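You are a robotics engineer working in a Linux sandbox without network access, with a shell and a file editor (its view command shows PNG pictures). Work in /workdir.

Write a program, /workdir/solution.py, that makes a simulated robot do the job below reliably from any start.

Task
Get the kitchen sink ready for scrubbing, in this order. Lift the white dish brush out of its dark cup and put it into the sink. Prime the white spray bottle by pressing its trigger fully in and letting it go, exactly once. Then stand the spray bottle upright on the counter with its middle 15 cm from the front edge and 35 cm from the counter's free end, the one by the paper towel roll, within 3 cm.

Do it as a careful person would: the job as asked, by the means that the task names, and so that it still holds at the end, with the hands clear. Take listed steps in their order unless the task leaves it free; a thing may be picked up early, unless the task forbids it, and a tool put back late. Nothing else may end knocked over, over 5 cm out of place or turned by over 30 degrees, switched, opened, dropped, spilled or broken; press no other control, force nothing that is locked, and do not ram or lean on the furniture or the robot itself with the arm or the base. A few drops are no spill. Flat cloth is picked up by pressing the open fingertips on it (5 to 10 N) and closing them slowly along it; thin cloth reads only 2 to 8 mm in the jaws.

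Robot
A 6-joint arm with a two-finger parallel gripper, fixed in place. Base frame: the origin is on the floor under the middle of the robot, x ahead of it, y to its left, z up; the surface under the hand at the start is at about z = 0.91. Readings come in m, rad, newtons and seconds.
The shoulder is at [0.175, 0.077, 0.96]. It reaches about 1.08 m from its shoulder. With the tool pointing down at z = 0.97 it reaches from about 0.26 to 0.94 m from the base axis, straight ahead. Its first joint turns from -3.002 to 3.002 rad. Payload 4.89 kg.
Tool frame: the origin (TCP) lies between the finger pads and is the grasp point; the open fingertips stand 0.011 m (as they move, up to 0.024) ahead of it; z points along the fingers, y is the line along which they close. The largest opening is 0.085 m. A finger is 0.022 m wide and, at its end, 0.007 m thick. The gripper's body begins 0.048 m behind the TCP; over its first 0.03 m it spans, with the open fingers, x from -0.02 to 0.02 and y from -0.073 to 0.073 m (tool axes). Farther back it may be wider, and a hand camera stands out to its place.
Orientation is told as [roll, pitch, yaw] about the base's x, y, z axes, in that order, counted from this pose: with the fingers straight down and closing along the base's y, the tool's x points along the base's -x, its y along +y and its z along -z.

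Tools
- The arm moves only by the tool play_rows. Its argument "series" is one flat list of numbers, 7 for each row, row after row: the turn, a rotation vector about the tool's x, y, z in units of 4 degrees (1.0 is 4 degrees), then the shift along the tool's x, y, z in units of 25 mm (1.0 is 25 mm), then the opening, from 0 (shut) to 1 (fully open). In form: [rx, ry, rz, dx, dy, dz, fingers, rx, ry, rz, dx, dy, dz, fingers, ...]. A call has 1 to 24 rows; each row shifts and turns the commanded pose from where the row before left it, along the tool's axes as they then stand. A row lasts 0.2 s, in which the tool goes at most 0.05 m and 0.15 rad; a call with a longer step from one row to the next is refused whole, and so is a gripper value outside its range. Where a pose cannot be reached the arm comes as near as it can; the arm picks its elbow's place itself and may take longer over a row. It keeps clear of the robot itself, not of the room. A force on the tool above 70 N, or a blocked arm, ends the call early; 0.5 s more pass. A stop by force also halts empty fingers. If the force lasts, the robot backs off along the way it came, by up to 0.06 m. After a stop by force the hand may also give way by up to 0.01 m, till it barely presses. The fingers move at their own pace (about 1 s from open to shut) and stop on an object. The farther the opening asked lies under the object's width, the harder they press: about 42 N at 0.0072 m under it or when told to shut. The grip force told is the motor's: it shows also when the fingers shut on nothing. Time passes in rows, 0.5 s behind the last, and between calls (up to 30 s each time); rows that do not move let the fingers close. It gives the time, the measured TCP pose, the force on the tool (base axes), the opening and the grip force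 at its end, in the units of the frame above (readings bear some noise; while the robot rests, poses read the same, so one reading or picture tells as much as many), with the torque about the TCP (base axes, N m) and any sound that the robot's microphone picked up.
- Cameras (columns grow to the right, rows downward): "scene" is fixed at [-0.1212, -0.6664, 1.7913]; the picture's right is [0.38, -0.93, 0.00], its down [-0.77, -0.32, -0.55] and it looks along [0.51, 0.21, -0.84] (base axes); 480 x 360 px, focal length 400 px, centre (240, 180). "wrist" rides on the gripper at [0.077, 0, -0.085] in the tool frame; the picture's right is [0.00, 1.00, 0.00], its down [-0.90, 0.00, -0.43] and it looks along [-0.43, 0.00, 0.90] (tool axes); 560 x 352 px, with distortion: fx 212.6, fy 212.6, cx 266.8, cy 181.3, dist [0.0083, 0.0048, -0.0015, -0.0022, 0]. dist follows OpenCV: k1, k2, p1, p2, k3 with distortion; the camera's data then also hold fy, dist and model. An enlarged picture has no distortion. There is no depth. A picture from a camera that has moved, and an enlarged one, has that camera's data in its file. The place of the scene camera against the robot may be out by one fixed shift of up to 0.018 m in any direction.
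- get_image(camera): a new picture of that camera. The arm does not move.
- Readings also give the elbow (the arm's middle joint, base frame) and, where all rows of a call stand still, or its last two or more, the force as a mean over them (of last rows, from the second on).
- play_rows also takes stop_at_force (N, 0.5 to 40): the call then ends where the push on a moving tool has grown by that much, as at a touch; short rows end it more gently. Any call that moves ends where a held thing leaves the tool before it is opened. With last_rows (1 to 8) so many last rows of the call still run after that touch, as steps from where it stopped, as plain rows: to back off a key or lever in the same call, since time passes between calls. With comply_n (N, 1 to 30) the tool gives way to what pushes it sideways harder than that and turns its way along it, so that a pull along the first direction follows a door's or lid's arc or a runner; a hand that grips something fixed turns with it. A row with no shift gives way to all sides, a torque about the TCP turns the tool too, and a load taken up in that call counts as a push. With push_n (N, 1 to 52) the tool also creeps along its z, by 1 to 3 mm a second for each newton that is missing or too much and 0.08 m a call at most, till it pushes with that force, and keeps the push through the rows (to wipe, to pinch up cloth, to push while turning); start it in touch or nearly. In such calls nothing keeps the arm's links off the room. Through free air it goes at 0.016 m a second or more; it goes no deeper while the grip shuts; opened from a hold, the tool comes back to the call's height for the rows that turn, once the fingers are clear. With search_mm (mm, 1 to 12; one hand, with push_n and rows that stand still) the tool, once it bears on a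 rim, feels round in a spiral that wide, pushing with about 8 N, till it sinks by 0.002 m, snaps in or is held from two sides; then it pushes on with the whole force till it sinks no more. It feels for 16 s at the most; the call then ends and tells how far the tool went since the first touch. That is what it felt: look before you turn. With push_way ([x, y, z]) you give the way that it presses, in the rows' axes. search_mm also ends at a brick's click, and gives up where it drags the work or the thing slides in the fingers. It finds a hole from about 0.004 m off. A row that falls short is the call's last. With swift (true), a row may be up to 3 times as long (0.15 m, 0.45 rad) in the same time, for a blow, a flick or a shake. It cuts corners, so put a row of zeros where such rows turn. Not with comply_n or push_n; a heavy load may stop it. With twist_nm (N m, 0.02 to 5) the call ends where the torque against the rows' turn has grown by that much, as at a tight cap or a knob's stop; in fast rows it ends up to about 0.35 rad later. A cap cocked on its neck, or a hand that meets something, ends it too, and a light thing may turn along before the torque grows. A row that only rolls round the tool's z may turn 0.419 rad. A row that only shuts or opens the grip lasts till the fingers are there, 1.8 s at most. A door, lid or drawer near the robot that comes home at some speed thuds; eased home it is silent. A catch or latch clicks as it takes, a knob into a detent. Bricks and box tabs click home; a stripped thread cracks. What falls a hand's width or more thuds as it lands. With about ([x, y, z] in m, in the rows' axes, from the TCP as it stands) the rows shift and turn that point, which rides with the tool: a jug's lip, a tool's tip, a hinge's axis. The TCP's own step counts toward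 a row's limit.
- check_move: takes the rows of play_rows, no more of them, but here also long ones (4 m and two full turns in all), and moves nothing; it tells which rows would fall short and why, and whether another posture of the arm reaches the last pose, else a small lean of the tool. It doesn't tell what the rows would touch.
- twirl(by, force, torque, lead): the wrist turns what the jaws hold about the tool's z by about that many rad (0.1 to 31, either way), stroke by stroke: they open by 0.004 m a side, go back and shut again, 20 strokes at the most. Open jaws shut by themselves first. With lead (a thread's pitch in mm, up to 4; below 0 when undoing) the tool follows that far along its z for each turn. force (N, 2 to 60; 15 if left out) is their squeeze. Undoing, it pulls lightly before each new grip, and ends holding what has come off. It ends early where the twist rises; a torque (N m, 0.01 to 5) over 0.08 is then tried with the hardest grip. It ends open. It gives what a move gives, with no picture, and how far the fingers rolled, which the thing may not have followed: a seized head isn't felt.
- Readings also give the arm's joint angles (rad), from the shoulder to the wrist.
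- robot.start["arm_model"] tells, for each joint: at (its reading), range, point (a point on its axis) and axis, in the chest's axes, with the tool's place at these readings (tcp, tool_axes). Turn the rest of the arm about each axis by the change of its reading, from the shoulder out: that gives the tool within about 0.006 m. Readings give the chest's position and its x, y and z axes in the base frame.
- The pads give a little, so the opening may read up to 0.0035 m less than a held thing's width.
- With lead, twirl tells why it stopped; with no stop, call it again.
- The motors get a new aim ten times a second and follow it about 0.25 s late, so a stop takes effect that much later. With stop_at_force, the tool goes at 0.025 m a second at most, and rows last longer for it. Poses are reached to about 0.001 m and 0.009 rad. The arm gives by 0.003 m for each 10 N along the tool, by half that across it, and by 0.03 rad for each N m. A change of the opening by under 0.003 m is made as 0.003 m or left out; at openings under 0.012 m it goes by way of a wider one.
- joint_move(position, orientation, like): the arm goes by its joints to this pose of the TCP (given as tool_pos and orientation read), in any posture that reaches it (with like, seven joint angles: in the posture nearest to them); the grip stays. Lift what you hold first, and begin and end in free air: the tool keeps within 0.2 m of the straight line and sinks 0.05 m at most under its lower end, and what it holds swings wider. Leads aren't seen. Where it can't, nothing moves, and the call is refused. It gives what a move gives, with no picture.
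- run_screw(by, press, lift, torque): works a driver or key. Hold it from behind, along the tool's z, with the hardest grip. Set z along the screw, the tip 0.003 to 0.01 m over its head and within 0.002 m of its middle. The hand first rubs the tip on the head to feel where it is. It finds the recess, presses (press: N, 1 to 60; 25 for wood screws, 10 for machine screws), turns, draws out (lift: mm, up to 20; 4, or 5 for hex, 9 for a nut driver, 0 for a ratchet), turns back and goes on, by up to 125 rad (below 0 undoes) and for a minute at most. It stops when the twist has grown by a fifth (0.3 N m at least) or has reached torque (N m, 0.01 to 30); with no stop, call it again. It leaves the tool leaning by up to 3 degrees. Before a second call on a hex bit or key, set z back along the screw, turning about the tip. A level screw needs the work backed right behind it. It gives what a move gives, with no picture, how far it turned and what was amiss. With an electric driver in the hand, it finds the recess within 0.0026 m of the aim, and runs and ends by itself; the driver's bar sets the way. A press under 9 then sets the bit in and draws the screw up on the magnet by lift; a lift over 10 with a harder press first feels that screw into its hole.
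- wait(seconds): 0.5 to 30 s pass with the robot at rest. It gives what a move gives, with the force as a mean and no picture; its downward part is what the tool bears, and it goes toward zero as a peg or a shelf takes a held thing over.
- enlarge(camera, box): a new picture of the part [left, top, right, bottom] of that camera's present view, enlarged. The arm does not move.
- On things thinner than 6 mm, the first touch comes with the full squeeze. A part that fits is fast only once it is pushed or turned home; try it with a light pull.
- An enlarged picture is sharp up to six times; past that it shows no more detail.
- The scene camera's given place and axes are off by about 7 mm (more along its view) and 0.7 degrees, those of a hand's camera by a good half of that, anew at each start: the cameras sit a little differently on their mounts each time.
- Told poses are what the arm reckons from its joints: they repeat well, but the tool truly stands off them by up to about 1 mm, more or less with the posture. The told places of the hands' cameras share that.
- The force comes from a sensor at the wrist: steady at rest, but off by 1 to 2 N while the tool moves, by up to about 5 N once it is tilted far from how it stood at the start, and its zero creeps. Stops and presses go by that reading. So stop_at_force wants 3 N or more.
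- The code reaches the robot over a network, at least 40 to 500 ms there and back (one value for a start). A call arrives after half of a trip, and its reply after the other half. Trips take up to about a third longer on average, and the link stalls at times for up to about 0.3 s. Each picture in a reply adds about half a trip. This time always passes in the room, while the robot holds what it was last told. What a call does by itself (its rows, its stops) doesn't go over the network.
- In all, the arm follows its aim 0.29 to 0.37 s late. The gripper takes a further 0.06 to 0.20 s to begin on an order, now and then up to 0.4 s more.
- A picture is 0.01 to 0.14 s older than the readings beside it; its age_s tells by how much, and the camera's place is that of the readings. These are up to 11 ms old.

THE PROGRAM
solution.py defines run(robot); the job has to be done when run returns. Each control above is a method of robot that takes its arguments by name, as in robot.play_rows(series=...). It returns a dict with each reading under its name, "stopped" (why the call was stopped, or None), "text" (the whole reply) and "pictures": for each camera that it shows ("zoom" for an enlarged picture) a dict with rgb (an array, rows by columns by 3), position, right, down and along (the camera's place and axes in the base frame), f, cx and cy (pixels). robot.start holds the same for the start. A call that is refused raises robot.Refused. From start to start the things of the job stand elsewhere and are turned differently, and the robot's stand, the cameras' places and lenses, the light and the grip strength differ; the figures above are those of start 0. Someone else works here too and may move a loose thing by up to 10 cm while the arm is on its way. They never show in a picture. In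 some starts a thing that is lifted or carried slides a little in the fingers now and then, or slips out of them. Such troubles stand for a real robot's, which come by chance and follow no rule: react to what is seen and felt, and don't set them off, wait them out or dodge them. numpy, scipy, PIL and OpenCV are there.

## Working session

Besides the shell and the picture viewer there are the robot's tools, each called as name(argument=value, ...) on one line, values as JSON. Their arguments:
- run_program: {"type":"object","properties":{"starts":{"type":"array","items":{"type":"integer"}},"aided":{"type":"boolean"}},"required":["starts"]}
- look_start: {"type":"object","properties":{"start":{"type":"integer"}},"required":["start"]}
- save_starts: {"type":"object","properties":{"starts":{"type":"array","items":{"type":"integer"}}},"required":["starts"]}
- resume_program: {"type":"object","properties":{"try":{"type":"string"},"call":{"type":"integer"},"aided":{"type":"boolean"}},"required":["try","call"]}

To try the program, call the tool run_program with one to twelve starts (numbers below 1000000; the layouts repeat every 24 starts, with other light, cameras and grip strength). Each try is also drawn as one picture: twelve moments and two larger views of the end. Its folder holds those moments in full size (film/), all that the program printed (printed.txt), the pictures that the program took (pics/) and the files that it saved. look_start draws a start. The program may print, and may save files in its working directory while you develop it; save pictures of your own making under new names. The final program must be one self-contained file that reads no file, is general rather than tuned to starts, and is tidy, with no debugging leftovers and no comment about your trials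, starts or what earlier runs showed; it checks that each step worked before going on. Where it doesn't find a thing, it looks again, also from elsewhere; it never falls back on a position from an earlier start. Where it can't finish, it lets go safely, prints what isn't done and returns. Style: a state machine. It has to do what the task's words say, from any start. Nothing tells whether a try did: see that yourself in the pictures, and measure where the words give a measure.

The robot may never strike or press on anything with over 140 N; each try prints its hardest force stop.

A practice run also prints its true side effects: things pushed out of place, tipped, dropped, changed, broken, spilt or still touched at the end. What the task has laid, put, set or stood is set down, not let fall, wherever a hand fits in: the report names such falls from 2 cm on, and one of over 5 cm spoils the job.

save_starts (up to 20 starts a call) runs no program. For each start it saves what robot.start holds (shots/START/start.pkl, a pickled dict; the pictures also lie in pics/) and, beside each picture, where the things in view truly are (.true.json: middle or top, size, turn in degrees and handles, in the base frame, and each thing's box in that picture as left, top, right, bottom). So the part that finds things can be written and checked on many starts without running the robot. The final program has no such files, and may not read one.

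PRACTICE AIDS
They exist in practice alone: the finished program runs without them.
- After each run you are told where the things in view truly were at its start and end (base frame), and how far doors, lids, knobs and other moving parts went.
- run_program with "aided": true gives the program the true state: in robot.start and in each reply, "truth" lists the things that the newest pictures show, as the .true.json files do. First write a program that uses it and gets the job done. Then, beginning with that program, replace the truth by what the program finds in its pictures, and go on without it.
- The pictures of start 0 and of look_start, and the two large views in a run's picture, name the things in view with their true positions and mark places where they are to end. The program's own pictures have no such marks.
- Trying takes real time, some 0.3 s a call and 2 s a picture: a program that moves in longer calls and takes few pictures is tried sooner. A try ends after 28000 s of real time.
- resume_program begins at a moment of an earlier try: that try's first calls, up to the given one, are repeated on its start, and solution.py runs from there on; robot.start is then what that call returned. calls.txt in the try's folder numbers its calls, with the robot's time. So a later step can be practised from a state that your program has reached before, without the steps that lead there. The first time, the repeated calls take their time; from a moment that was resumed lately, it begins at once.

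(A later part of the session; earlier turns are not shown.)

```bash
cd /workdir && cat src/g_job.py
```

```text
# ---------------------------------------------------------------- the job

BOTTLE_GOAL = np.array([0.15, -0.35, 0.0])  # in the kitchen's frame
STAND_OFF = 0.08                            # where an approach begins
AMPLE, TIGHT = 0.035, 0.008                 # clearances: more doesn't matter, less won't do
TRIES = 8                                   # for each of the job's steps
# Sides to look from: (angle from the counter's front toward its free end, angle above level).
SIDES = np.radians([(20, 30), (-65, 35), (0, 85), (55, 45), (-35, 60), (-10, 20)])
FROM_ABOVE = SIDES[[2, 4]]
# The trigger's stroke, as rows of (opening, the hand's shift toward the bottle's back).
# The fingers never dwell within the stroke, where the trigger would flutter.
SQUEEZE = np.array([(76, 0), (68, 0), (65, 0.5), (59, 2), (53, 4.5), (45, 6), (0, 6), (0, 6), (0, 6)]) / 1000
LET_OUT = np.array([(66, 3), (66, 1), (66, 0), (70, 0), (75, 0), (85, 0), (85, 0)]) / 1000


class State(enum.Enum):
    SURVEY = enum.auto()
    FIND_BRUSH = enum.auto()
    TAKE_BRUSH = enum.auto()
    LAY_BRUSH = enum.auto()
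    CHECK_BRUSH = enum.auto()
    FIND_BOTTLE = enum.auto()
    PRIME = enum.auto()
    TAKE_BOTTLE = enum.auto()
    STAND_BOTTLE = enum.auto()
    CHECK_BOTTLE = enum.auto()
    RECOVER = enum.auto()
    GIVE_UP = enum.auto()
    END = enum.auto()


class Step(enum.Enum):
    COUNTER = "finding the counter"
    BRUSH = "putting the brush into the sink"
    PRIME = "priming the spray bottle"
    STAND = "standing the spray bottle in its place"


class Job:
    """What is known of the room, and a method for each state that returns the next one."""

    def __init__(self, robot):
        self.hand = Hand(robot)
        self.arm = self.hand.arm
        self.rng = np.random.default_rng(0)
        self.views = [self.hand.as_view(*named) for named in robot.start["pictures"].items()]
        self.kitchen = self.bottle = self.brush = self.cup = self.soap = None
        self.held = None  # the held thing's pose in the tool frame
        self.to_do = list(Step)
        self.setbacks = collections.Counter()
        self.mishaps = Trouble, robot.Refused
        self.failed_in = None

    # ---- keeping clear

    def things(self, without=()):
        shapes = {"bottle": (self.bottle, BOTTLE), "brush": (self.brush, BRUSH),
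                  "cup": (self.cup, CUP), "soap": (self.soap, SOAP)}
        return [placed(pose, balls) for name, (pose, balls) in shapes.items()
                if pose is not None and name not in without]

    def space(self, width=MAX_WIDTH, load=(), without=()):
        tool = np.vstack([hand_balls(width), *load])
        return Space(self.arm, self.kitchen, FURNITURE, self.things(without), tool)

    def above_clutter(self, tool):
        return Space(self.arm, self.kitchen, CLUTTER, [], tool)

    def way_to(self, goal, space):
        """A way through free air, over the top of the loose things if there is one, or None."""
        for spaces in ([space, self.above_clutter(space.tool)], [space]):
            hitches = []
            for way in routes(spaces, self.hand.pose, goal, self.rng):
                if not any(self.arm.runs_into(way, hitch) for hitch in hitches):
                    hitches.append(self.hand.hitch(way))
                    if hitches[-1] is None:
                        return way
                    if len(hitches) == TRIES:
                        break
        return None

    def travel(self, goals, space=None, step=FAST):
        """Go to the first of these poses to which there is a way; returns its index."""
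        for index, goal in enumerate(goals[:4]):
            way = self.way_to(goal, space or self.space())
            if way is not None:
                self.hand.go(way, step)
                return index
        raise Trouble("no clear way")

    def face(self, target, side, distance):
        """Bring the hand camera to look at a target, as nearly from this side as there is room."""
        off = self.rng.normal(size=(400, 3)) * np.linspace(0, 0.5, 400)[:, None]
        ways = unit(heading(np.pi - side[0]) * np.cos(side[1]) + UP * np.sin(side[1]) + off)
        poses = [viewpoint(target + distance * self.kitchen.R @ way, target, self.rng.normal(size=3))
                 for way in ways]
        space = self.space()
        clear, q = space.clearance(*stacked(poses))
        clear = np.minimum(clear, self.above_clutter(space.tool).clearance(*stacked(poses))[0] + 0.015)
        cost = (np.linalg.norm(off, axis=1) + 20 * np.maximum(0.06 - clear, 0)
                + 0.12 * np.linalg.norm(q - self.arm.angles(self.hand.pose), axis=1))
        self.travel([poses[i] for i in np.argsort(cost) if clear[i] > 0.03][::4])

    def back_off(self):
        """Draw the open hand back, along its fingers if there is room for that."""
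        hand, space = self.hand, self.space(self.hand.width, without=["bottle", "brush"])
        here = hand.pose
        ends = [here.backed(STAND_OFF), here.backed(0.04).shifted(0.05 * UP), here.backed(0.04)]
        for end in ends:
            if space.least(here, end) > min(space.least(here) - 0.003, TIGHT):
                if hand.hitch(straight(here, end)) is None:
                    return hand.move(end, 2 * SLOW)

    # ---- looking

    def look_round(self):
        self.views = [self.hand.view("scene"), self.hand.view()]
        self.note_things(self.views)

    def note_things(self, views):
        """Note roughly where the bottle and the soap stand; the later views count more."""
        for view in views:
            bottle, score = find_bottle([view], self.kitchen)
            if score > 0.5:
                self.bottle = bottle
            caps = (view.at_height(ray, COUNTER_HEIGHT + SOAP_CAP) for ray in view.blobs("green", 2))
            cap = next((cap for cap in caps if cap is not None and over_counter(self.kitchen, cap)), None)
            if cap is not None:
                self.soap = Pose(cap - SOAP_CAP * UP, np.eye(3))

    def close_views(self, spot, sides, distance, radius):
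        views = []
        for side in sides:
            self.face(spot, side, distance)
            views.append(self.hand.close_view(spot, radius))
        return views

    def confirm_brush(self):
        """Look again at the part that is to be gripped: the head if it is raised, else the handle."""
        by_head = is_raised(self.brush, self.kitchen)
        spot, radius = (self.brush.p, 0.08) if by_head else (self.brush.world(on_handle(0.07)), 0.14)
        view = self.hand.close_view(spot, radius)
        brush, _ = fit_brush([*self.views, view], self.brush, self.kitchen)
        bristles = Silhouette([view], BRUSH_PARTS, "purple", brush.p, 0.06, np.inf)
        seen = bristles.score(brush) > 0.3 if by_head else handle_score([view], brush) > 0.6
        log("confirm brush", self, brush, bristles.score(brush), handle_score([view], brush), [view])
        if not seen or brush.gap(self.brush)[0] > 0.015:
            raise Trouble("the brush isn't where it was")
        self.brush = brush

    def confirm_bottle(self):
        view = self.hand.close_view(self.bottle.world(BOTTLE_HEAD), 0.065)
        bottle, score = fit_bottle([view], self.bottle)
        log("confirm bottle", self, bottle, score, [view])
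        shift, turned = bottle.gap(self.bottle)
        if score < 0.5 or shift > 0.022 or turned > 0.35:
            raise Trouble("the bottle isn't where it was")
        self.views.append(view)
        if len(self.views) > 1:
            self.bottle, _ = fit_bottle(self.views, self.bottle)
            log("  joint bottle", self, self.bottle, _)

    # ---- the counter

    def survey(self):
        self.kitchen = find_kitchen(self.views)
        self.note_things(self.views)
        wrist_views = []
        for side in np.radians([(0, 72), (-40, 60), (30, 60), (0, 50)]):
            self.face(self.kitchen.world([0.16, -0.33, 0.0]), side, 0.55)
            wrist_views.append(self.hand.view())
            self.kitchen = refine_kitchen(wrist_views, self.kitchen)
            seen = edges_seen(wrist_views, self.kitchen)
            if min(seen["front"], seen["rim"]) < 0.3 or seen["end"] < 0.08:
                self.kitchen = find_kitchen(self.views + wrist_views)
            elif len(wrist_views) > 1:
                log("kitchen", self, seen)
                self.views += wrist_views
                self.note_things(wrist_views)
                self.to_do.remove(Step.COUNTER)
                return State.FIND_BRUSH
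        raise Trouble("the counter's edges weren't made out")

    # ---- the brush

    def find_brush(self):
        searches = self.found_by_bristles, self.found_by_grip
        for search, sides in itertools.product(searches, SIDES.reshape(-1, 2, 2)):
            if search(sides):
                self.cup = cup_under(self.brush) or self.cup
                if not self.in_sink(self.brush):
                    return State.TAKE_BRUSH
                self.to_do.remove(Step.BRUSH)
                return State.FIND_BOTTLE
        raise Trouble("the brush wasn't found")

    def found_by_bristles(self, sides):
        for spot in crossings(self.views, "purple", self.kitchen)[:1]:
            low = spot[2] < COUNTER_HEIGHT + CUP_HEIGHT
            views = self.close_views(spot, FROM_ABOVE if low else sides, 0.45 if low else 0.3, 0.16)
            for spot in crossings(views, "purple", self.kitchen)[:1]:
                brush, score = brush_at(views, spot, self.kitchen)
                log("brush", self, brush, score, handle_score(views, brush), views)
                if score > 1.0:
                    self.brush, self.views = brush, views
                    return True
        self.face(self.kitchen.world([0.25, -0.5, 0.0]), sides[0] + (0, 0.3), 0.6)
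        self.look_round()
        return False

    def found_by_grip(self, sides):
        """Look over the whole counter and sink for the brush lying there, perhaps on its bristles."""
        steep = np.c_[sides[:, 0], np.maximum(sides[:, 1], 1.0)]
        views = self.close_views(self.kitchen.world([0.25, -0.5, 0.0]), steep, 0.58, 0.45)
        guess = find_lying_brush(views, self.kitchen)
        log("wide brush", self, guess, guess and handle_score(views, guess), views)
        return guess is not None and handle_score(views, guess) > 0.6 and self.found_lying(guess)

    def found_lying(self, guess):
        views = self.close_views(guess.world(on_handle(0.08)), FROM_ABOVE, 0.42, 0.16)
        brush, _ = brush_near(views, guess, self.kitchen)
        log("laid brush", self, brush, _, handle_score(views, brush), views)
        if handle_score(views, brush) < 0.7:
            return False
        self.brush, self.views = brush, views
        return True

    def in_sink(self, brush):
        return all(in_bowl(self.kitchen, p, -0.01) and p[2] < COUNTER_HEIGHT
                   for p in (brush.p, brush.world(on_handle(BRUSH_END))))

    def drawn_out(self, grasp):
        """Where a grasp gets to when the brush is drawn up till its tail is clear of the cup."""
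        way = UP if cup_under(self.brush) is None else unit(UP - self.brush.R @ HANDLE_WAY)
        rise = COUNTER_HEIGHT + CUP_HEIGHT + 0.04 - self.brush.world(on_handle(BRUSH_END))[2]
        return grasp.shifted(way * rise / way[2])

    def places_in_sink(self, held):
        """Tool poses that lay the brush, held like this, on the sink's floor; (worth, pose), best first."""
        spots = self.kitchen.world([(x, y, SINK_FLOOR) for x in (0.17, 0.21, 0.27)
                                    for y in (-0.58, -0.63, -0.82)])
        poses, costs = [], []
        for brush in LYING_BRUSHES:
            tool = brush @ held.inverse()
            if tool.R[2, 2] < -0.7:
                for spot in spots:
                    if in_bowl(self.kitchen, spot + brush.world(on_handle(BRUSH_END)), 0.06):
                        poses.append(tool.shifted(spot))
                        costs.append(brush.p[2] + 0.02 * np.linalg.norm(spot - self.brush.p))
        if not poses:
            return []
        p, R = stacked(poses)
        space = self.space(0.06, without=["brush"])
        low, q = space.clearance(p, R)
        clear = np.minimum(*(space.clearance(p + rise * UP, R)[0] for rise in (0.04, 0.1)))
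        turning = np.linalg.norm(q - self.arm.angles(self.brush @ held.inverse()), axis=1)
        worth = np.minimum(clear, 0.045) - costs - 0.004 * turning
        return [(worth[i], poses[i]) for i in np.argsort(-worth) if low[i] > 0.002 and clear[i] > 0.02]

    def take_brush(self):
        hand, space = self.hand, self.space(without=["brush"])
        neighbours = Space(self.arm, self.kitchen, FURNITURE[:0], self.things(["brush", "cup"]), space.tool)
        options = []
        for grasp in brush_grasps(self.brush, self.kitchen):
            pose = self.brush @ grasp
            room = space.least(pose.backed(STAND_OFF), pose, self.drawn_out(pose))
            places = self.places_in_sink(grasp.inverse()) if room > TIGHT else []
            if places:
                apart = min(neighbours.least(pose.backed(STAND_OFF), pose), 0.12)
                options.append((min(room, AMPLE) + 0.2 * apart + places[0][0], grasp))
        grasps = [grasp for _, grasp in sorted(options, key=lambda option: -option[0])]
        grasp = grasps[self.travel([(self.brush @ grasp).backed(STAND_OFF) for grasp in grasps])]
        log("grasp", self, self.brush @ grasp, len(grasps))
        self.confirm_brush()
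        hand.move(self.brush @ grasp, SLOW, stop_at_force=TOUCH)
        self.confirm_brush()
        hand.grip(0.06, 0.045, 0.035, 0.025, 0, 0, 0)
        log("gripped", hand.width, hand.force)
        if not hand.holds():
            raise Trouble("the fingers missed the brush")
        self.held = grasp.inverse()
        hand.move(self.drawn_out(hand.pose), SLOW, stop_at_force=2 * TOUCH)
        return State.LAY_BRUSH

    def lay_brush(self):
        hand = self.hand
        places = [pose for _, pose in self.places_in_sink(self.held)[::3]]
        carrying = self.space(hand.width, [placed(self.held, BRUSH)], without=["brush"])
        place = places[self.travel([pose.shifted(0.08 * UP) for pose in places], carrying, CAREFUL)]
        log("place", self, place)
        hand.lower(0.05, SLOW)
        hand.lower(hand.pose.p[2] - place.p[2] + 0.02, CREEP)
        log("touched", hand.pose.p[2] - place.p[2], hand.force, hand.width)
        if not hand.holds() or hand.pose.p[2] > place.p[2] + 0.035:
            raise Trouble("the brush didn't get to the sink's floor")
        self.brush = hand.pose @ self.held
        self.release(0.06)
        return State.CHECK_BRUSH

    def check_brush(self):
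        if not self.found_lying(self.brush) or not self.in_sink(self.brush):
            raise Trouble("the brush isn't seen in the sink")
        self.to_do.remove(Step.BRUSH)
        return State.FIND_BOTTLE

    # ---- the bottle

    def find_bottle(self):
        for sides in SIDES.reshape(-1, 2, 2):
            if self.bottle is not None:
                views = self.close_views(self.bottle.world(BOTTLE_HEAD), sides[::-1], 0.27, 0.12)
                bottle, score = find_bottle(views, self.kitchen)
                log("bottle", self, bottle, score, views)
                if score > 0.55:
                    self.bottle, self.views = bottle, views
                    return State.PRIME if Step.PRIME in self.to_do else State.TAKE_BOTTLE
            self.face(self.kitchen.world([0.15, -0.25, 0.1]), sides[0] + (0, 0.3), 0.5)
            self.look_round()
        raise Trouble("the bottle wasn't found")

    def standing(self):
        """The bottle's pose, with its base put level with the counter's top."""
        return Pose([*self.bottle.p[:2], COUNTER_HEIGHT], self.bottle.R)

    def reach_bottle(self, grasps, opening, *then):
        """Bring the open fingers to the first of the grasps with room, also for the shifts that follow."""
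        hand, space = self.hand, self.space(opening, without=["bottle"])

        def room(grasp):
            pose = self.standing() @ grasp
            return min(space.least(pose.backed(STAND_OFF), pose, *map(pose.shifted, then)), AMPLE)

        grasps = [grasp for grasp in sorted(grasps, key=lambda g: -room(g)) if room(grasp) > TIGHT]
        grasp = grasps[self.travel([(self.standing() @ grasp).backed(STAND_OFF) for grasp in grasps])]
        log("grasp", self, self.standing() @ grasp, room(grasp))
        hand.grip(opening)
        for left in (STAND_OFF / 2, 0, 0):
            self.confirm_bottle()
            hand.move((self.standing() @ grasp).backed(left), SLOW, stop_at_force=TOUCH)
        return grasp

    def prime(self):
        """Squeeze trigger and collar together; the hand follows their middle, so the bottle stays put."""
        hand = self.hand
        self.reach_bottle(trigger_grasps(), MAX_WIDTH)
        start, back = hand.pose, -self.bottle.R[:, 0]

        def stroke(rows):
            hand.play([start.shifted(shift * back) for _, shift in rows], [opening for opening, _ in rows])

        stroke(SQUEEZE)
        fully_in, clicks = abs(hand.width - TRIGGER_IN) < 0.005, hand.heard.count("click")
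        pressed = fully_in or clicks > 0
        log("pressed", hand.width, hand.force, hand.heard)
        if pressed:  # never a second time
            self.to_do.remove(Step.PRIME)
        stroke(LET_OUT)
        clicks += hand.heard.count("click")
        log("let out", hand.width, hand.force, hand.heard)
        if pressed:
            print(f"The trigger went {'fully' if fully_in else 'only partly'} in; clicks heard: {clicks}.")
        if not pressed or hand.width < MAX_WIDTH - 0.005:
            raise Trouble("the trigger wasn't let go" if pressed else "the trigger didn't go in")
        self.back_off()
        self.views = []
        self.confirm_bottle()
        return State.TAKE_BOTTLE

    def take_bottle(self):
        hand = self.hand
        shift = self.kitchen.world(BOTTLE_GOAL) - self.standing().p
        grasp = self.reach_bottle(bottle_grasps(), 0.055, shift, shift + STAND_OFF * UP)
        hand.grip(0.045, 0.035, 0.028, 0.022, 0, 0, 0)
        log("gripped", hand.width, hand.force)
        if not 0.018 < hand.width < 0.036:
            raise Trouble("the fingers missed the bottle")
        self.held = grasp.inverse()
        return State.STAND_BOTTLE

    def level_way(self, start, end):
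        """A way for the held bottle just over the counter, round whatever stands between."""
        space = self.space(self.hand.width, [placed(self.held, BOTTLE)], without=["bottle"])
        needed = min(space.least(start) - 0.002, space.least(end) - 0.002, TIGHT)
        for spread in np.linspace(0, 0.12, 60):
            via = Pose((start.p + end.p) / 2 + spread * self.rng.normal(size=3) * (1, 1, 0), start.R)
            if space.least(start, via, end) > needed:
                return straight(start, via, end)
        raise Trouble("no clear way for the bottle")

    def stand_bottle(self):
        hand, lift = self.hand, 0.018
        place = hand.pose.shifted(self.kitchen.world(BOTTLE_GOAL) - (hand.pose @ self.held).p)
        way = self.level_way(hand.pose.shifted(lift * UP), place.shifted(lift * UP))
        hand.move(hand.pose.shifted(lift * UP), SLOW)
        log("lifted", hand.width, hand.force)
        hand.go(way, SLOW, stop_at_force=TOUCH)
        if not hand.lower(lift + 0.015, CREEP) or not hand.holds():
            raise Trouble("the bottle didn't come to stand")
        log("touched", hand.pose.p[2] - place.p[2], hand.force, hand.width)
        self.bottle = hand.pose @ self.held
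        self.release(0.05)
        return State.CHECK_BOTTLE

    def check_bottle(self):
        self.views = []
        self.confirm_bottle()
        self.face(self.bottle.world(BOTTLE_HEAD), SIDES[0], 0.3)
        self.confirm_bottle()
        if np.linalg.norm((self.kitchen.local(self.bottle.p) - BOTTLE_GOAL)[:2]) > 0.014:
            raise Trouble("the bottle stands beside its place")
        self.to_do.remove(Step.STAND)
        print("The brush lies in the sink and the spray bottle stands in its place.")
        return State.END

    # ---- letting go and starting over

    def release(self, opening):
        """Open slowly from a thing that is set down, and leave it."""
        if self.hand.width < opening - 0.003:
            self.hand.grip(*np.linspace(self.hand.width, opening, 8))
        self.held = None
        self.back_off()
        self.hand.grip(MAX_WIDTH)

    def let_go(self):
        """Set down what is held, right where it is, and get the hand free."""
        if self.held is not None and self.hand.holds():
            self.hand.lower(self.hand.pose.p[2] - ground(self.kitchen, self.hand.pose.p), CREEP)
        self.release(MAX_WIDTH if self.hand.width > 0.04 else 0.06)

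    def recover(self):
        step = self.to_do[0]
        if step is Step.COUNTER:
            return State.SURVEY
        self.hand.rest()
        if self.failed_in is State.LAY_BRUSH and self.hand.holds():
            self.hand.move(self.hand.pose.shifted(0.03 * UP), SLOW)
            return State.LAY_BRUSH
        self.let_go()
        self.look_round()
        return State.FIND_BRUSH if step is Step.BRUSH else State.FIND_BOTTLE

    def give_up(self):
        print("Not done: " + "; ".join(step.value for step in self.to_do) + ".")
        with contextlib.suppress(*self.mishaps):
            self.let_go()
        return State.END

    def advance(self, state):
        """Run one state; a setback leads to another try at the step, while tries are left."""
        try:
            return getattr(self, state.name.lower())()
        except self.mishaps as trouble:
            step = self.to_do[0]
            print(f"While {step.value}: {trouble}")
            log("TROUBLE", trouble)
            self.setbacks[step] += 1
            self.failed_in = state
            return State.RECOVER if self.setbacks[step] < TRIES else State.GIVE_UP


def run(robot):
    job, state = Job(robot), State.SURVEY
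    while state is not State.END:
        log("STATE", state.name)
        state = job.advance(state)
```

```bash
cd /workdir && cat src/b_arm.py && cat src/f_grasp.py && cat dev/final.py && cat dev/hooks.py
```

```text
# ---------------------------------------------------------------- the arm and the room

def hand_balls(width):
    """The gripper, its camera and the last link as balls in the tool frame."""
    balls = [(0, 0, -0.07, 0.024), (0, 0, -0.10, 0.04), (0, 0, -0.135, 0.042),
             (0, 0, -0.17, 0.042), (0, 0, -0.205, 0.044), (0, 0, -0.242, 0.046),
             (0, 0, -0.27, 0.042), (0.086, 0, -0.103, 0.028), (0.055, 0, -0.125, 0.022)]
    tip = 0.013 - 0.15 * width
    for side in (-1, 1):
        balls += [(0, side * (width / 2 + 0.004), tip, 0.011),
                  (0, side * (width / 2 + 0.008), tip - 0.02, 0.012),
                  (0, side * (width / 2 + 0.014), -0.04, 0.018),
                  (0, side * (0.036 + 0.2 * width), -0.065, 0.022)]
    return np.array(balls)


class Arm:
    """Closed-form kinematics of the arm in its elbow-up posture."""

    def __init__(self, start):
        model = start["arm_model"]
        point = np.array(model["point"]) + start["chest position"]
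        lateral, wrist_axis = unit(model["axis"][1]), unit(model["axis"][5])
        self.foot = point[0]
        self.shoulder_out = (point[1] - point[0]) @ lateral
        self.forearm_out = (point[4] - point[0]) @ lateral
        self.wrist_out = (point[5] - point[0]) @ lateral
        self.upper = np.linalg.norm(np.cross(point[3] - point[1], lateral))
        self.fore = np.linalg.norm(np.cross(point[4] - point[3], lateral))
        self.link = abs((point[6] - point[5]) @ wrist_axis)
        self.hand = np.linalg.norm(np.cross(
            np.add(model["tcp"], start["chest position"]) - point[5], wrist_axis))
        self.limits = np.array(model["range"])[[0, 1, 3, 4, 5, 6]]
        self.limits[:2, 0] = -2.02, -1.3  # keep off the robot's mast,
        self.limits[2] = 0.15, 2.8   # the stretched and the folded elbow
        self.limits[4] = 0.25, 2.7   # and the straight wrist

    def solve(self, p, R):
        """Joint angles and link balls for an array of tool poses."""
        x, z = R[:, :, 0], R[:, :, 2]
        wrist = p - self.hand * z - self.foot
        reach = np.hypot(wrist[:, 0], wrist[:, 1])
        q1 = np.arctan2(wrist[:, 1], wrist[:, 0]) - np.arcsin(np.minimum(self.wrist_out / reach, 1))
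        ahead = heading(q1)
        lateral = np.cross(UP, ahead)
        q5 = np.arccos(np.clip((z * lateral).sum(1), -1, 1))
        link = unit(np.cross(z, lateral))
        knee = wrist - self.link * link
        r, h = (knee * ahead).sum(1), knee[:, 2]
        q3 = np.arccos(np.clip((r * r + h * h - self.upper ** 2 - self.fore ** 2)
                               / (2 * self.upper * self.fore), -1, 1))
        q2 = np.arctan2(r, h) - np.arctan2(self.fore * np.sin(q3), self.upper + self.fore * np.cos(q3))
        q4 = q2 + q3 + np.pi / 2 - np.arctan2((link * ahead).sum(1), link[:, 2])
        q4 = (q4 - self.limits[3].mean() + np.pi) % (2 * np.pi) + self.limits[3].mean() - np.pi
        q6 = np.arctan2((x * np.cross(link, z)).sum(1), -(x * link).sum(1))
        elbow = self.upper * (ahead * np.sin(q2)[:, None] + UP * np.cos(q2)[:, None])
        fore_start = elbow + lateral * self.forearm_out
        fore_end = knee + lateral * (self.forearm_out - self.wrist_out)
        balls = [(knee + link * t, 0.044) for t in (-0.025, 0.015, 0.055)]
        balls += [(fore_end + lateral * t, 0.044) for t in (-0.025, 0.02, 0.07)]
        balls += [(fore_start + t * (fore_end - fore_start), 0.046) for t in np.arange(1, 9) / 9]
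        balls += [(fore_start, 0.062), (elbow + lateral * self.shoulder_out, 0.07)]
        centres = np.stack([c for c, _ in balls], 1) + self.foot
        return np.c_[q1, q2, q3, q4, q5, q6], centres, np.array([radius for _, radius in balls])

    def forward(self, q):
        """The tool's places and axes for an array of joint angles."""
        ahead = heading(q[:, 0])
        lateral = np.cross(UP, ahead)
        _, q2, q3, q4, q5, q6 = q.T[..., None]
        upper, fore, link = (ahead * np.sin(a) + UP * np.cos(a)
                             for a in (q2, q2 + q3, q2 + q3 - q4 + np.pi / 2))
        z = lateral * np.cos(q5) + np.cross(lateral, link) * np.sin(q5)
        x = np.cross(link, z) * np.sin(q6) - link * np.cos(q6)
        return (self.foot + self.upper * upper + self.fore * fore + self.link * link
                + self.wrist_out * lateral + self.hand * z), axes(z, x)

    def by_joints(self, *stops):
        """The way of the tool as the joints go evenly through these sets of angles."""
        return self.forward(np.vstack([np.linspace(a, b, int(np.abs(b - a).max() / 0.03) + 2)
                                       for a, b in zip(stops, stops[1:])]))

    def angles(self, pose):
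        return self.solve(pose.p[None], pose.R[None])[0][0]

    def runs_into(self, way, pose):
        """Does a way bring the arm's three big joints close to where they stand at this pose?"""
        apart = np.linalg.norm(self.solve(*way)[0][:, :3] - self.angles(pose)[:3], axis=1)
        return apart.min() < 0.6 * min(apart[0], apart[-1], 0.15)

    def balls(self, pose, width):
        """The whole arm and hand as balls in the base frame."""
        _, centres, radii = self.solve(pose.p[None], pose.R[None])
        return np.vstack([np.c_[centres[0], radii], placed(pose, hand_balls(width))])

    def slack(self, q):
        """How far the joints are from an end, or from folding the hand onto the forearm."""
        ends = np.minimum(q - self.limits[:, 0], self.limits[:, 1] - q).min(1)
        return np.minimum(ends, q[:, 3] - 0.8 * q[:, 4] + 1.65)


# The kitchen's frame: the origin is the counter's corner between front edge and free end;
# x points to the wall, y out over the free end, z up. Boxes are (low corner, high corner).
COUNTER_HEIGHT = 0.91
RIM = np.array([[0.038, -1.022], [0.570, -0.428]])
BOWL = np.array([[0.080, -0.980], [0.480, -0.470]])
SINK_FLOOR = -0.168
FURNITURE = np.array([
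    [[0.00, -0.47, -0.9], [0.70, 0.00, 0.0]],         # counter: free end,
    [[0.00, -1.00, -0.9], [0.08, -0.40, 0.002]],      # front of the sink,
    [[0.48, -1.00, -0.9], [0.70, -0.40, 0.002]],      # behind it,
    [[0.00, -1.60, -0.9], [0.70, -0.98, 0.002]],      # beyond it
    [[0.00, -1.00, -0.9], [0.70, -0.40, SINK_FLOOR]],
    [[0.60, -1.60, -0.9], [0.90, 0.60, 1.5]],         # wall
    [[-2.0, 0.34, -0.9], [0.90, 1.00, 1.5]],          # beyond the free end
    [[0.425, -1.30, 0.265], [0.70, 0.00, 0.40]],      # spice shelf
    [[0.36, -1.60, 0.55], [0.70, 0.00, 1.5]],         # wall cabinet
    [[0.275, -0.745, 0.13], [0.55, -0.705, 0.195]],   # spout
    [[0.40, -0.745, 0.06], [0.55, -0.705, 0.195]],
    [[0.48, -0.83, 0.0], [0.58, -0.62, 0.15]],        # tap
    [[0.03, -1.60, 0.0], [0.60, -1.02, 0.30]],        # dish rack
    [[0.29, -0.155, 0.0], [0.60, -0.06, 0.29]],       # paper towel stand
    [[0.315, -0.186, 0.0], [0.60, -0.03, 0.29]],
    [[0.355, -0.12, 0.0], [0.38, -0.095, 0.335]],
])
CLUTTER = np.array([[[0.02, -0.46, -0.5], [0.60, 0.0, 0.275]]])  # wherever loose things may stand
MAST = ball_row((0.105, -0.207, 1.57), (-0.088, -0.151, 1.339), 0.0, 12)  # the robot's own, in the base frame


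def box_distance(points, boxes):
    out = np.maximum(boxes[:, 0] - points[..., None, :], points[..., None, :] - boxes[:, 1])
    return (np.linalg.norm(np.maximum(out, 0), axis=-1) + np.minimum(out.max(-1), 0)).min(-1, initial=9.0)


class Space:
    """Tells how clear of boxes in the kitchen and of loose things the arm, hand and load stay."""

    def __init__(self, arm, kitchen, boxes, things, tool):
        self.arm, self.kitchen, self.boxes, self.tool = arm, kitchen, boxes, tool
        self.things = np.vstack([MAST, *things])

    def clearance(self, p, R):
        """The clearance and the joint angles at each pose; a joint near its end counts as tight."""
        q, centres, radii = self.arm.solve(p, R)
        centres = np.hstack([centres, p[:, None] + np.einsum("nij,kj->nki", R, self.tool[:, :3])])
        radii = np.r_[radii, self.tool[:, 3]]
        to_things = cdist(centres.reshape(-1, 3), self.things[:, :3]) - self.things[:, 3]
        distance = np.minimum(box_distance(self.kitchen.local(centres), self.boxes),
                              to_things.min(1).reshape(len(p), -1))
        return np.minimum((distance - radii).min(1), 0.2 * self.arm.slack(q)), q

    def along(self, way):
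        clear, q = self.clearance(*way)
        clear[1:][np.abs(np.diff(q, axis=0)).max(1) > 0.35] = -1.0  # a joint would have to jump
        return clear

    def least(self, *poses):
        return self.along(straight(*poses)).min()


def routes(spaces, start, goal, rng, margin=0.03):
    """Yields ways from start to goal that are clear in all the spaces, short ones first."""
    arm = spaces[0].arm
    ends = np.array([start.p, goal.p])
    at_ends = [np.array([space.least(start), space.least(goal)]) for space in spaces]

    def is_clear(way):  # near its ends, a way may be as tight as they are
        allowed = 0.25 * cdist(way[0], ends) - 0.004
        return all((space.along(way) >= np.minimum(margin, (tight + allowed).min(1))).all()
                   for space, tight in zip(spaces, at_ends))

    if is_clear(straight(start, goal)):
        yield straight(start, goal)
    first, last = arm.angles(start), arm.angles(goal)
    vias = first + rng.uniform(0, 1, (1500, 1)) * (last - first)
    vias += rng.normal(size=vias.shape) * rng.uniform(0, 0.6, (len(vias), 1))
    vias = vias[arm.slack(vias) > 0.15]
    for space in spaces:
        vias = vias[space.clearance(*arm.forward(vias))[0] > margin]
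    length = (np.linalg.norm(vias - first, axis=1) + np.linalg.norm(vias - last, axis=1)
              + 5 * cdist(arm.forward(vias)[0], ends).sum(1))
    from_start, to_goal = [], []
    for via in vias[np.argsort(length)[:250]]:
        out, back = is_clear(arm.by_joints(first, via)), is_clear(arm.by_joints(via, last))
        if out and back:
            yield arm.by_joints(first, via, last)
        elif out or back:
            (from_start if out else to_goal).append(via)
    for a, b in itertools.product(from_start[:12], to_goal[:12]):
        if is_clear(arm.by_joints(a, b)):
            yield arm.by_joints(first, a, b, last)
# ---------------------------------------------------------------- ways to take and put things

def cup_under(brush):
    """The cup's pose if the brush stands in it, else None."""
    way = brush.R @ HANDLE_WAY
    if way[2] > -0.7 or brush.p[2] < COUNTER_HEIGHT + CUP_HEIGHT:
        return None
    neck = brush.world(on_handle(0.0))
    inside = neck + way * (COUNTER_HEIGHT + 0.065 - neck[2]) / way[2]
    return Pose(inside - 0.065 * UP, np.eye(3))


def is_raised(brush, kitchen):
    return brush.p[2] > ground(kitchen, brush.p) + 0.08


def brush_grasps(brush, kitchen):
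    """Tool poses in the brush's frame: on the head where that is raised, else on the handle."""
    if is_raised(brush, kitchen):
        for lean, side, flip in itertools.product(np.radians(np.arange(45, 110, 10)), (-1, 1), (-1, 1)):
            z = side * np.sin(lean) * Y - np.cos(lean) * UP
            yield Pose([0.004, 0, 0], axes(z, flip * UP)).backed(0.006)
        return
    way = brush.R @ HANDLE_WAY
    for distance, lean, tilt, flip in itertools.product((0.045, 0.07), (0, -0.4, 0.4), (0, -0.3, 0.3), (-1, 1)):
        spot = brush.world(on_handle(distance))
        spot[2] = max(spot[2], ground(kitchen, brush.p) + 0.026)
        z = -UP + lean * way + tilt * np.cross(way, UP)
        yield brush.inverse() @ Pose(spot, axes(z, flip * way))


def trigger_grasps():
    """Tool poses in the bottle's frame, with one finger before the trigger and one behind the neck.

    They are low enough to pass under the head, with the camera below, where it sees the trigger.
    """
    for side, tilt in itertools.product((1, -1), (0.45, 0.6, 0.75)):
        z = side * np.cos(tilt) * Y - np.sin(tilt) * UP
        yield Pose([0.0145, 0, 0.2025], axes(z, -UP)).backed(0.003)


def bottle_grasps():
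    """Tool poses in the bottle's frame that take its head from above, by the flat sides."""
    for flip, lean in itertools.product((1, -1), (0, 0.25, -0.25, 0.5, -0.5)):
        yield Pose([0, 0, 0.254], axes(np.sin(lean) * X - np.cos(lean) * UP, flip * X))


import glob,re
head='''"""Gets the kitchen sink ready: brush into the sink, spray bottle primed once and stood in its place.

The counter is found by its edges, the brush and the bottle by matching their shapes to the pictures.
A state machine (Job) does the steps in order. It checks each one, and after a setback it lets go,
looks again and tries that step anew.
"""
import collections
import contextlib
import enum
import itertools
import re

import cv2
import numpy as np
from scipy import optimize
from scipy.spatial.distance import cdist
from scipy.spatial.transform import Rotation, Slerp

'''
parts=[]
for f in sorted(glob.glob('/workdir/src/[a-y]_*.py')):
    parts.append('\n'.join(l for l in open(f).read().split('\n') if not re.search(r'(^\s*|: )log\(',l)).strip('\n'))
text=head+'\n\n\n'.join(parts)+'\n'
text=re.sub(r'\n{4,}','\n\n\n',text)
open('/workdir/solution.py','w').write(text);open('/workdir/dev/final_solution.py','w').write(text)
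compile(text,'s','exec');print(len(text.split('\n')),'lines; longest',max(map(len,text.split('\n'))))

# ======== development hooks
import sys; sys.path.insert(0,'/workdir/dev')
_n=[0]; _t0=time.process_time()
_oldinit=View.__init__
def _init(self,picture,balls):
    _oldinit(self,picture,balls); self.rgb=picture['rgb']; self.raw=(picture,balls)
View.__init__=_init
def _draw(v,pose,parts,mask):
    im=v.rgb.copy()
    im[cv2.morphologyEx(v.masks[mask].astype(np.uint8),cv2.MORPH_GRADIENT,np.ones((2,2)))>0]=(255,255,0)
    if pose is not None:
        for P,l in parts: cv2.polylines(im,[cv2.convexHull(np.rint(v.project(pose.world(P))).astype(np.int32))],True,(0,255,0) if l==2 else (0,160,160))
    return im
_HP=[(np.vstack([on_handle(a)+ring(12)@axes(HANDLE_WAY,X).T*HANDLE_RADIUS for a in ab]),0) for ab in((0,WHITE_END),(WHITE_END,BRUSH_END))]
import lib as _lib
_T={};_K=[None]
_oldread=Hand.read
def _read(self,reply):
    _oldread(self,reply)
    if _K[0] is None:
        for s in range(24):
            st=pickle.load(open(f'/workdir/shots/{s}/start.pkl','rb'))
            if np.linalg.norm(np.subtract(st['tool_pos'],reply['tool_pos']))<0.002 and np.linalg.norm(st['pictures']['scene']['position']-np.array(reply['pictures']['scene']['position']))<0.1:
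                _T.update(_lib.start_truth(s));o,u,v=_lib.kframe(_T);_K[0]=Pose(o+UP*0.91,np.c_[u,v,UP])
        if _K[0] is None: _K[0]=False
    if 'truth' in reply: _T.update(_lib.truth(reply))
    print(reply['time'],np.round((_K[0].local(self.pose.p) if _K[0] else self.pose.p),3),self.width,self.force,self.stopped,[l for l in reply['text'].split('\n') if 'sound' in l.lower() or 'heard' in l.lower()],{n[:6]:np.round(_K[0].local(t['centre']),3).tolist() for n,t in _T.items() if _K[0] and n in('spray bottle','dish brush','brush cup','dish soap bottle')},file=open('reads.txt','a'))
Hand.read=_read
def log(tag,*a):
    out=[];job=None;pose=None
    if tag=='peek':
        a[0].hand.view('scene');a[0].hand.view();return
    for x in a:
        if isinstance(x,Job): job=x
        elif isinstance(x,Pose):
            pose=x;L=(_K[0] or job.kitchen).inverse()@x
            if 'bottle' in tag:
                e=np.round(-x.local(_T['spray bottle']['centre'])*1000+(2,0,135)).astype(int).tolist() if _T else ''
                out.append(f"{np.round(L.p[:2],3).tolist()} yaw {np.degrees(np.arctan2(L.R[0,0],-L.R[1,0])):.0f} e{e}")
            else: out.append(f"{np.round(L.p,3).tolist()} x{np.round(L.R[:,0],2).tolist()} z{np.round(L.R[:,2],2).tolist()}".replace(' ',''))
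        elif isinstance(x,list) and x and isinstance(x[0],View):
            for v in x:
                _n[0]+=1
                br='brush' in tag
                pickle.dump((tag,v.raw,dict(_T),pose and (pose.p,pose.R)),open(f'v{_n[0]:02d}.pkl','wb'))
                cv2.imwrite(f'ov{_n[0]:02d}.jpg',_draw(v,pose,BRUSH_PARTS+_HP if br else BOTTLE_PARTS,'purple' if br else 'orange')[...,::-1])
        elif isinstance(x,(float,np.floating)): out.append(f'{x:.3f}')
        elif isinstance(x,np.ndarray): out.append(str(np.round(x,2).tolist()))
        elif isinstance(x,dict): out.append(str({k:round(float(v),2) for k,v in x.items()}))
        else: out.append(str(x))
    if tag=='kitchen' and _K[0]: out.append(f'goal err {np.round((_K[0].local(job.kitchen.world(BOTTLE_GOAL))-BOTTLE_GOAL)*1000,1)}')
    print(tag,*out,file=open('log.txt','a'))
```

```bash
cd /workdir && python3 - <<'E'
import pickle,glob
for s in range(200,240):
    d=pickle.load(open(f'shots/{s}/start.pkl','rb'))
    print(s, s%24, [round(x,2) for x in d['joint angles']], d['elbow'], d['tool_pos'])
E
```

```text
200 8 [-1.1, 0.03, 0.0, 1.39, 1.42, 1.57, -1.1] [0.0721, -0.009, 1.3851] [0.4057, -0.3866, 1.201]
201 9 [-0.29, -0.19, 0.0, 1.46, 1.26, 1.57, -0.29] [-0.0159, 0.03, 1.3769] [0.4741, 0.0155, 1.2537]
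202 10 [-1.22, -0.01, 0.0, 1.44, 1.44, 1.57, -1.22] [0.065, 0.0059, 1.385] [0.3535, -0.4083, 1.1962]
203 11 [-0.87, 0.03, 0.0, 1.32, 1.35, 1.57, -0.87] [0.0739, -0.0061, 1.3849] [0.4814, -0.2939, 1.2271]
204 12 [-0.85, 0.01, 0.0, 1.41, 1.42, 1.57, -0.86] [0.0681, 0.0009, 1.385] [0.4836, -0.2832, 1.2035]
205 13 [-2.14, 0.92, 0.0, 0.18, 1.09, 1.57, -2.15] [-0.117, -0.2881, 1.218] [-0.2532, -0.7334, 1.1559]
206 14 [-1.93, 0.13, 0.0, 1.4, 1.53, 1.57, -1.93] [0.047, -0.0551, 1.381] [-0.0057, -0.5605, 1.1562]
207 15 [-1.97, -0.07, 0.0, 1.56, 1.48, 1.57, -1.97] [0.0791, 0.027, 1.3839] [0.0055, -0.4747, 1.1769]
208 16 [-1.26, -0.23, 0.0, 1.46, 1.23, 1.57, -1.26] [0.037, 0.0939, 1.374] [0.3012, -0.3133, 1.2635]
209 17 [-1.98, 0.15, 0.0, 1.32, 1.47, 1.57, -1.98] [0.042, -0.0591, 1.38] [-0.0376, -0.5594, 1.1782]
210 18 [-1.27, -0.14, 0.0, 1.43, 1.29, 1.57, -1.27] [0.0489, 0.0589, 1.381] [0.3103, -0.3587, 1.2486]
211 19 [-0.64, 0.01, 0.0, 1.37, 1.38, 1.57, -0.64] [0.0657, 0.0041, 1.385] [0.5312, -0.1843, 1.2203]
212 20 [-2.04, 0.86, 0.0, 0.29, 1.15, 1.57, -2.04] [-0.0781, -0.2909, 1.238] [-0.1687, -0.757, 1.1549]
213 21 [-1.93, -0.08, 0.0, 1.51, 1.43, 1.57, -1.93] [0.078, 0.028, 1.384] [0.0242, -0.4738, 1.1967]
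214 22 [-1.94, 0.82, 0.0, 0.36, 1.18, 1.57, -1.94] [-0.046, -0.2919, 1.2499] [-0.0938, -0.77, 1.1555]
215 23 [-1.71, -0.12, 0.0, 1.48, 1.36, 1.57, -1.71] [0.0738, 0.047, 1.3819] [0.1331, -0.4491, 1.2218]
216 0 [-0.98, -0.06, 0.0, 1.42, 1.36, 1.57, -0.98] [0.0509, 0.025, 1.384] [0.4269, -0.3042, 1.2248]
217 1 [-1.24, 0.03, 0.0, 1.39, 1.41, 1.57, -1.24] [0.07, -0.0089, 1.385] [0.3493, -0.4282, 1.2037]
218 2 [-2.04, 0.86, 0.0, 0.29, 1.15, 1.57, -2.04] [-0.0779, -0.291, 1.2369] [-0.17, -0.7569, 1.1558]
219 3 [-1.69, -0.11, 0.0, 1.64, 1.53, 1.57, -1.69] [0.0719, 0.0472, 1.3819] [0.1421, -0.4562, 1.1561]
220 4 [-1.54, -0.14, 0.0, 1.57, 1.44, 1.57, -1.54] [0.065, 0.0579, 1.3808] [0.2075, -0.4262, 1.1927]
221 5 [-0.15, -0.17, 0.0, 1.52, 1.35, 1.57, -0.15] [-0.012, 0.0179, 1.379] [0.4841, 0.0713, 1.2244]
222 6 [-1.01, -0.15, 0.0, 1.36, 1.21, 1.57, -1.01] [0.033, 0.0559, 1.3799] [0.3879, -0.2727, 1.2763]
223 7 [-1.94, -0.01, 0.0, 1.47, 1.47, 1.57, -1.94] [0.067, 0.0, 1.385] [0.0066, -0.5024, 1.1844]
224 8 [-0.68, 0.0, 0.0, 1.39, 1.39, 1.57, -0.69] [0.065, 0.0049, 1.3849] [0.5223, -0.2035, 1.2126]
225 9 [-0.69, -0.2, 0.0, 1.52, 1.32, 1.57, -0.7] [-0.0001, 0.059, 1.3771] [0.4499, -0.151, 1.2332]
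226 10 [-1.49, -0.17, 0.0, 1.42, 1.24, 1.57, -1.49] [0.061, 0.0742, 1.3791] [0.2271, -0.384, 1.2638]
227 11 [-1.95, -0.06, 0.0, 1.42, 1.36, 1.57, -1.95] [0.076, 0.022, 1.3839] [0.015, -0.4739, 1.2251]
228 12 [-2.05, 0.86, 0.0, 0.28, 1.15, 1.57, -2.05] [-0.0821, -0.2908, 1.2358] [-0.1772, -0.7555, 1.1556]
229 13 [-0.69, -0.17, 0.0, 1.4, 1.23, 1.57, -0.69] [0.008, 0.0521, 1.379] [0.451, -0.1484, 1.2684]
230 14 [-1.44, -0.18, 0.0, 1.45, 1.26, 1.57, -1.45] [0.0569, 0.0768, 1.3781] [0.2431, -0.3769, 1.255]
231 15 [-0.87, -0.15, 0.0, 1.35, 1.2, 1.57, -0.87] [0.0229, 0.0551, 1.3798] [0.4196, -0.2204, 1.2802]
232 16 [-1.96, 0.14, 0.0, 1.39, 1.53, 1.57, -1.96] [0.0441, -0.0569, 1.381] [-0.0243, -0.5599, 1.1558]
233 17 [-1.94, 0.82, 0.0, 0.36, 1.18, 1.57, -1.94] [-0.046, -0.293, 1.2491] [-0.0956, -0.7698, 1.1553]
234 18 [-1.76, 0.14, 0.0, 1.19, 1.32, 1.57, -1.76] [0.0561, -0.0582, 1.3812] [0.0909, -0.553, 1.236]
235 19 [-1.15, -0.03, 0.0, 1.25, 1.22, 1.57, -1.15] [0.0611, 0.0139, 1.3849] [0.3684, -0.3621, 1.2764]
236 20 [-1.27, -0.14, 0.0, 1.5, 1.36, 1.57, -1.27] [0.049, 0.0571, 1.3809] [0.3155, -0.3659, 1.2188]
237 21 [-1.73, -0.07, 0.0, 1.44, 1.36, 1.57, -1.73] [0.0719, 0.0301, 1.3839] [0.1202, -0.4681, 1.2217]
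238 22 [-1.53, -0.09, 0.0, 1.31, 1.22, 1.57, -1.53] [0.0658, 0.038, 1.3831] [0.2107, -0.425, 1.2748]
239 23 [-0.77, -0.21, 0.0, 1.44, 1.24, 1.57, -0.77] [0.002, 0.066, 1.3758] [0.4291, -0.1705, 1.2626]
```

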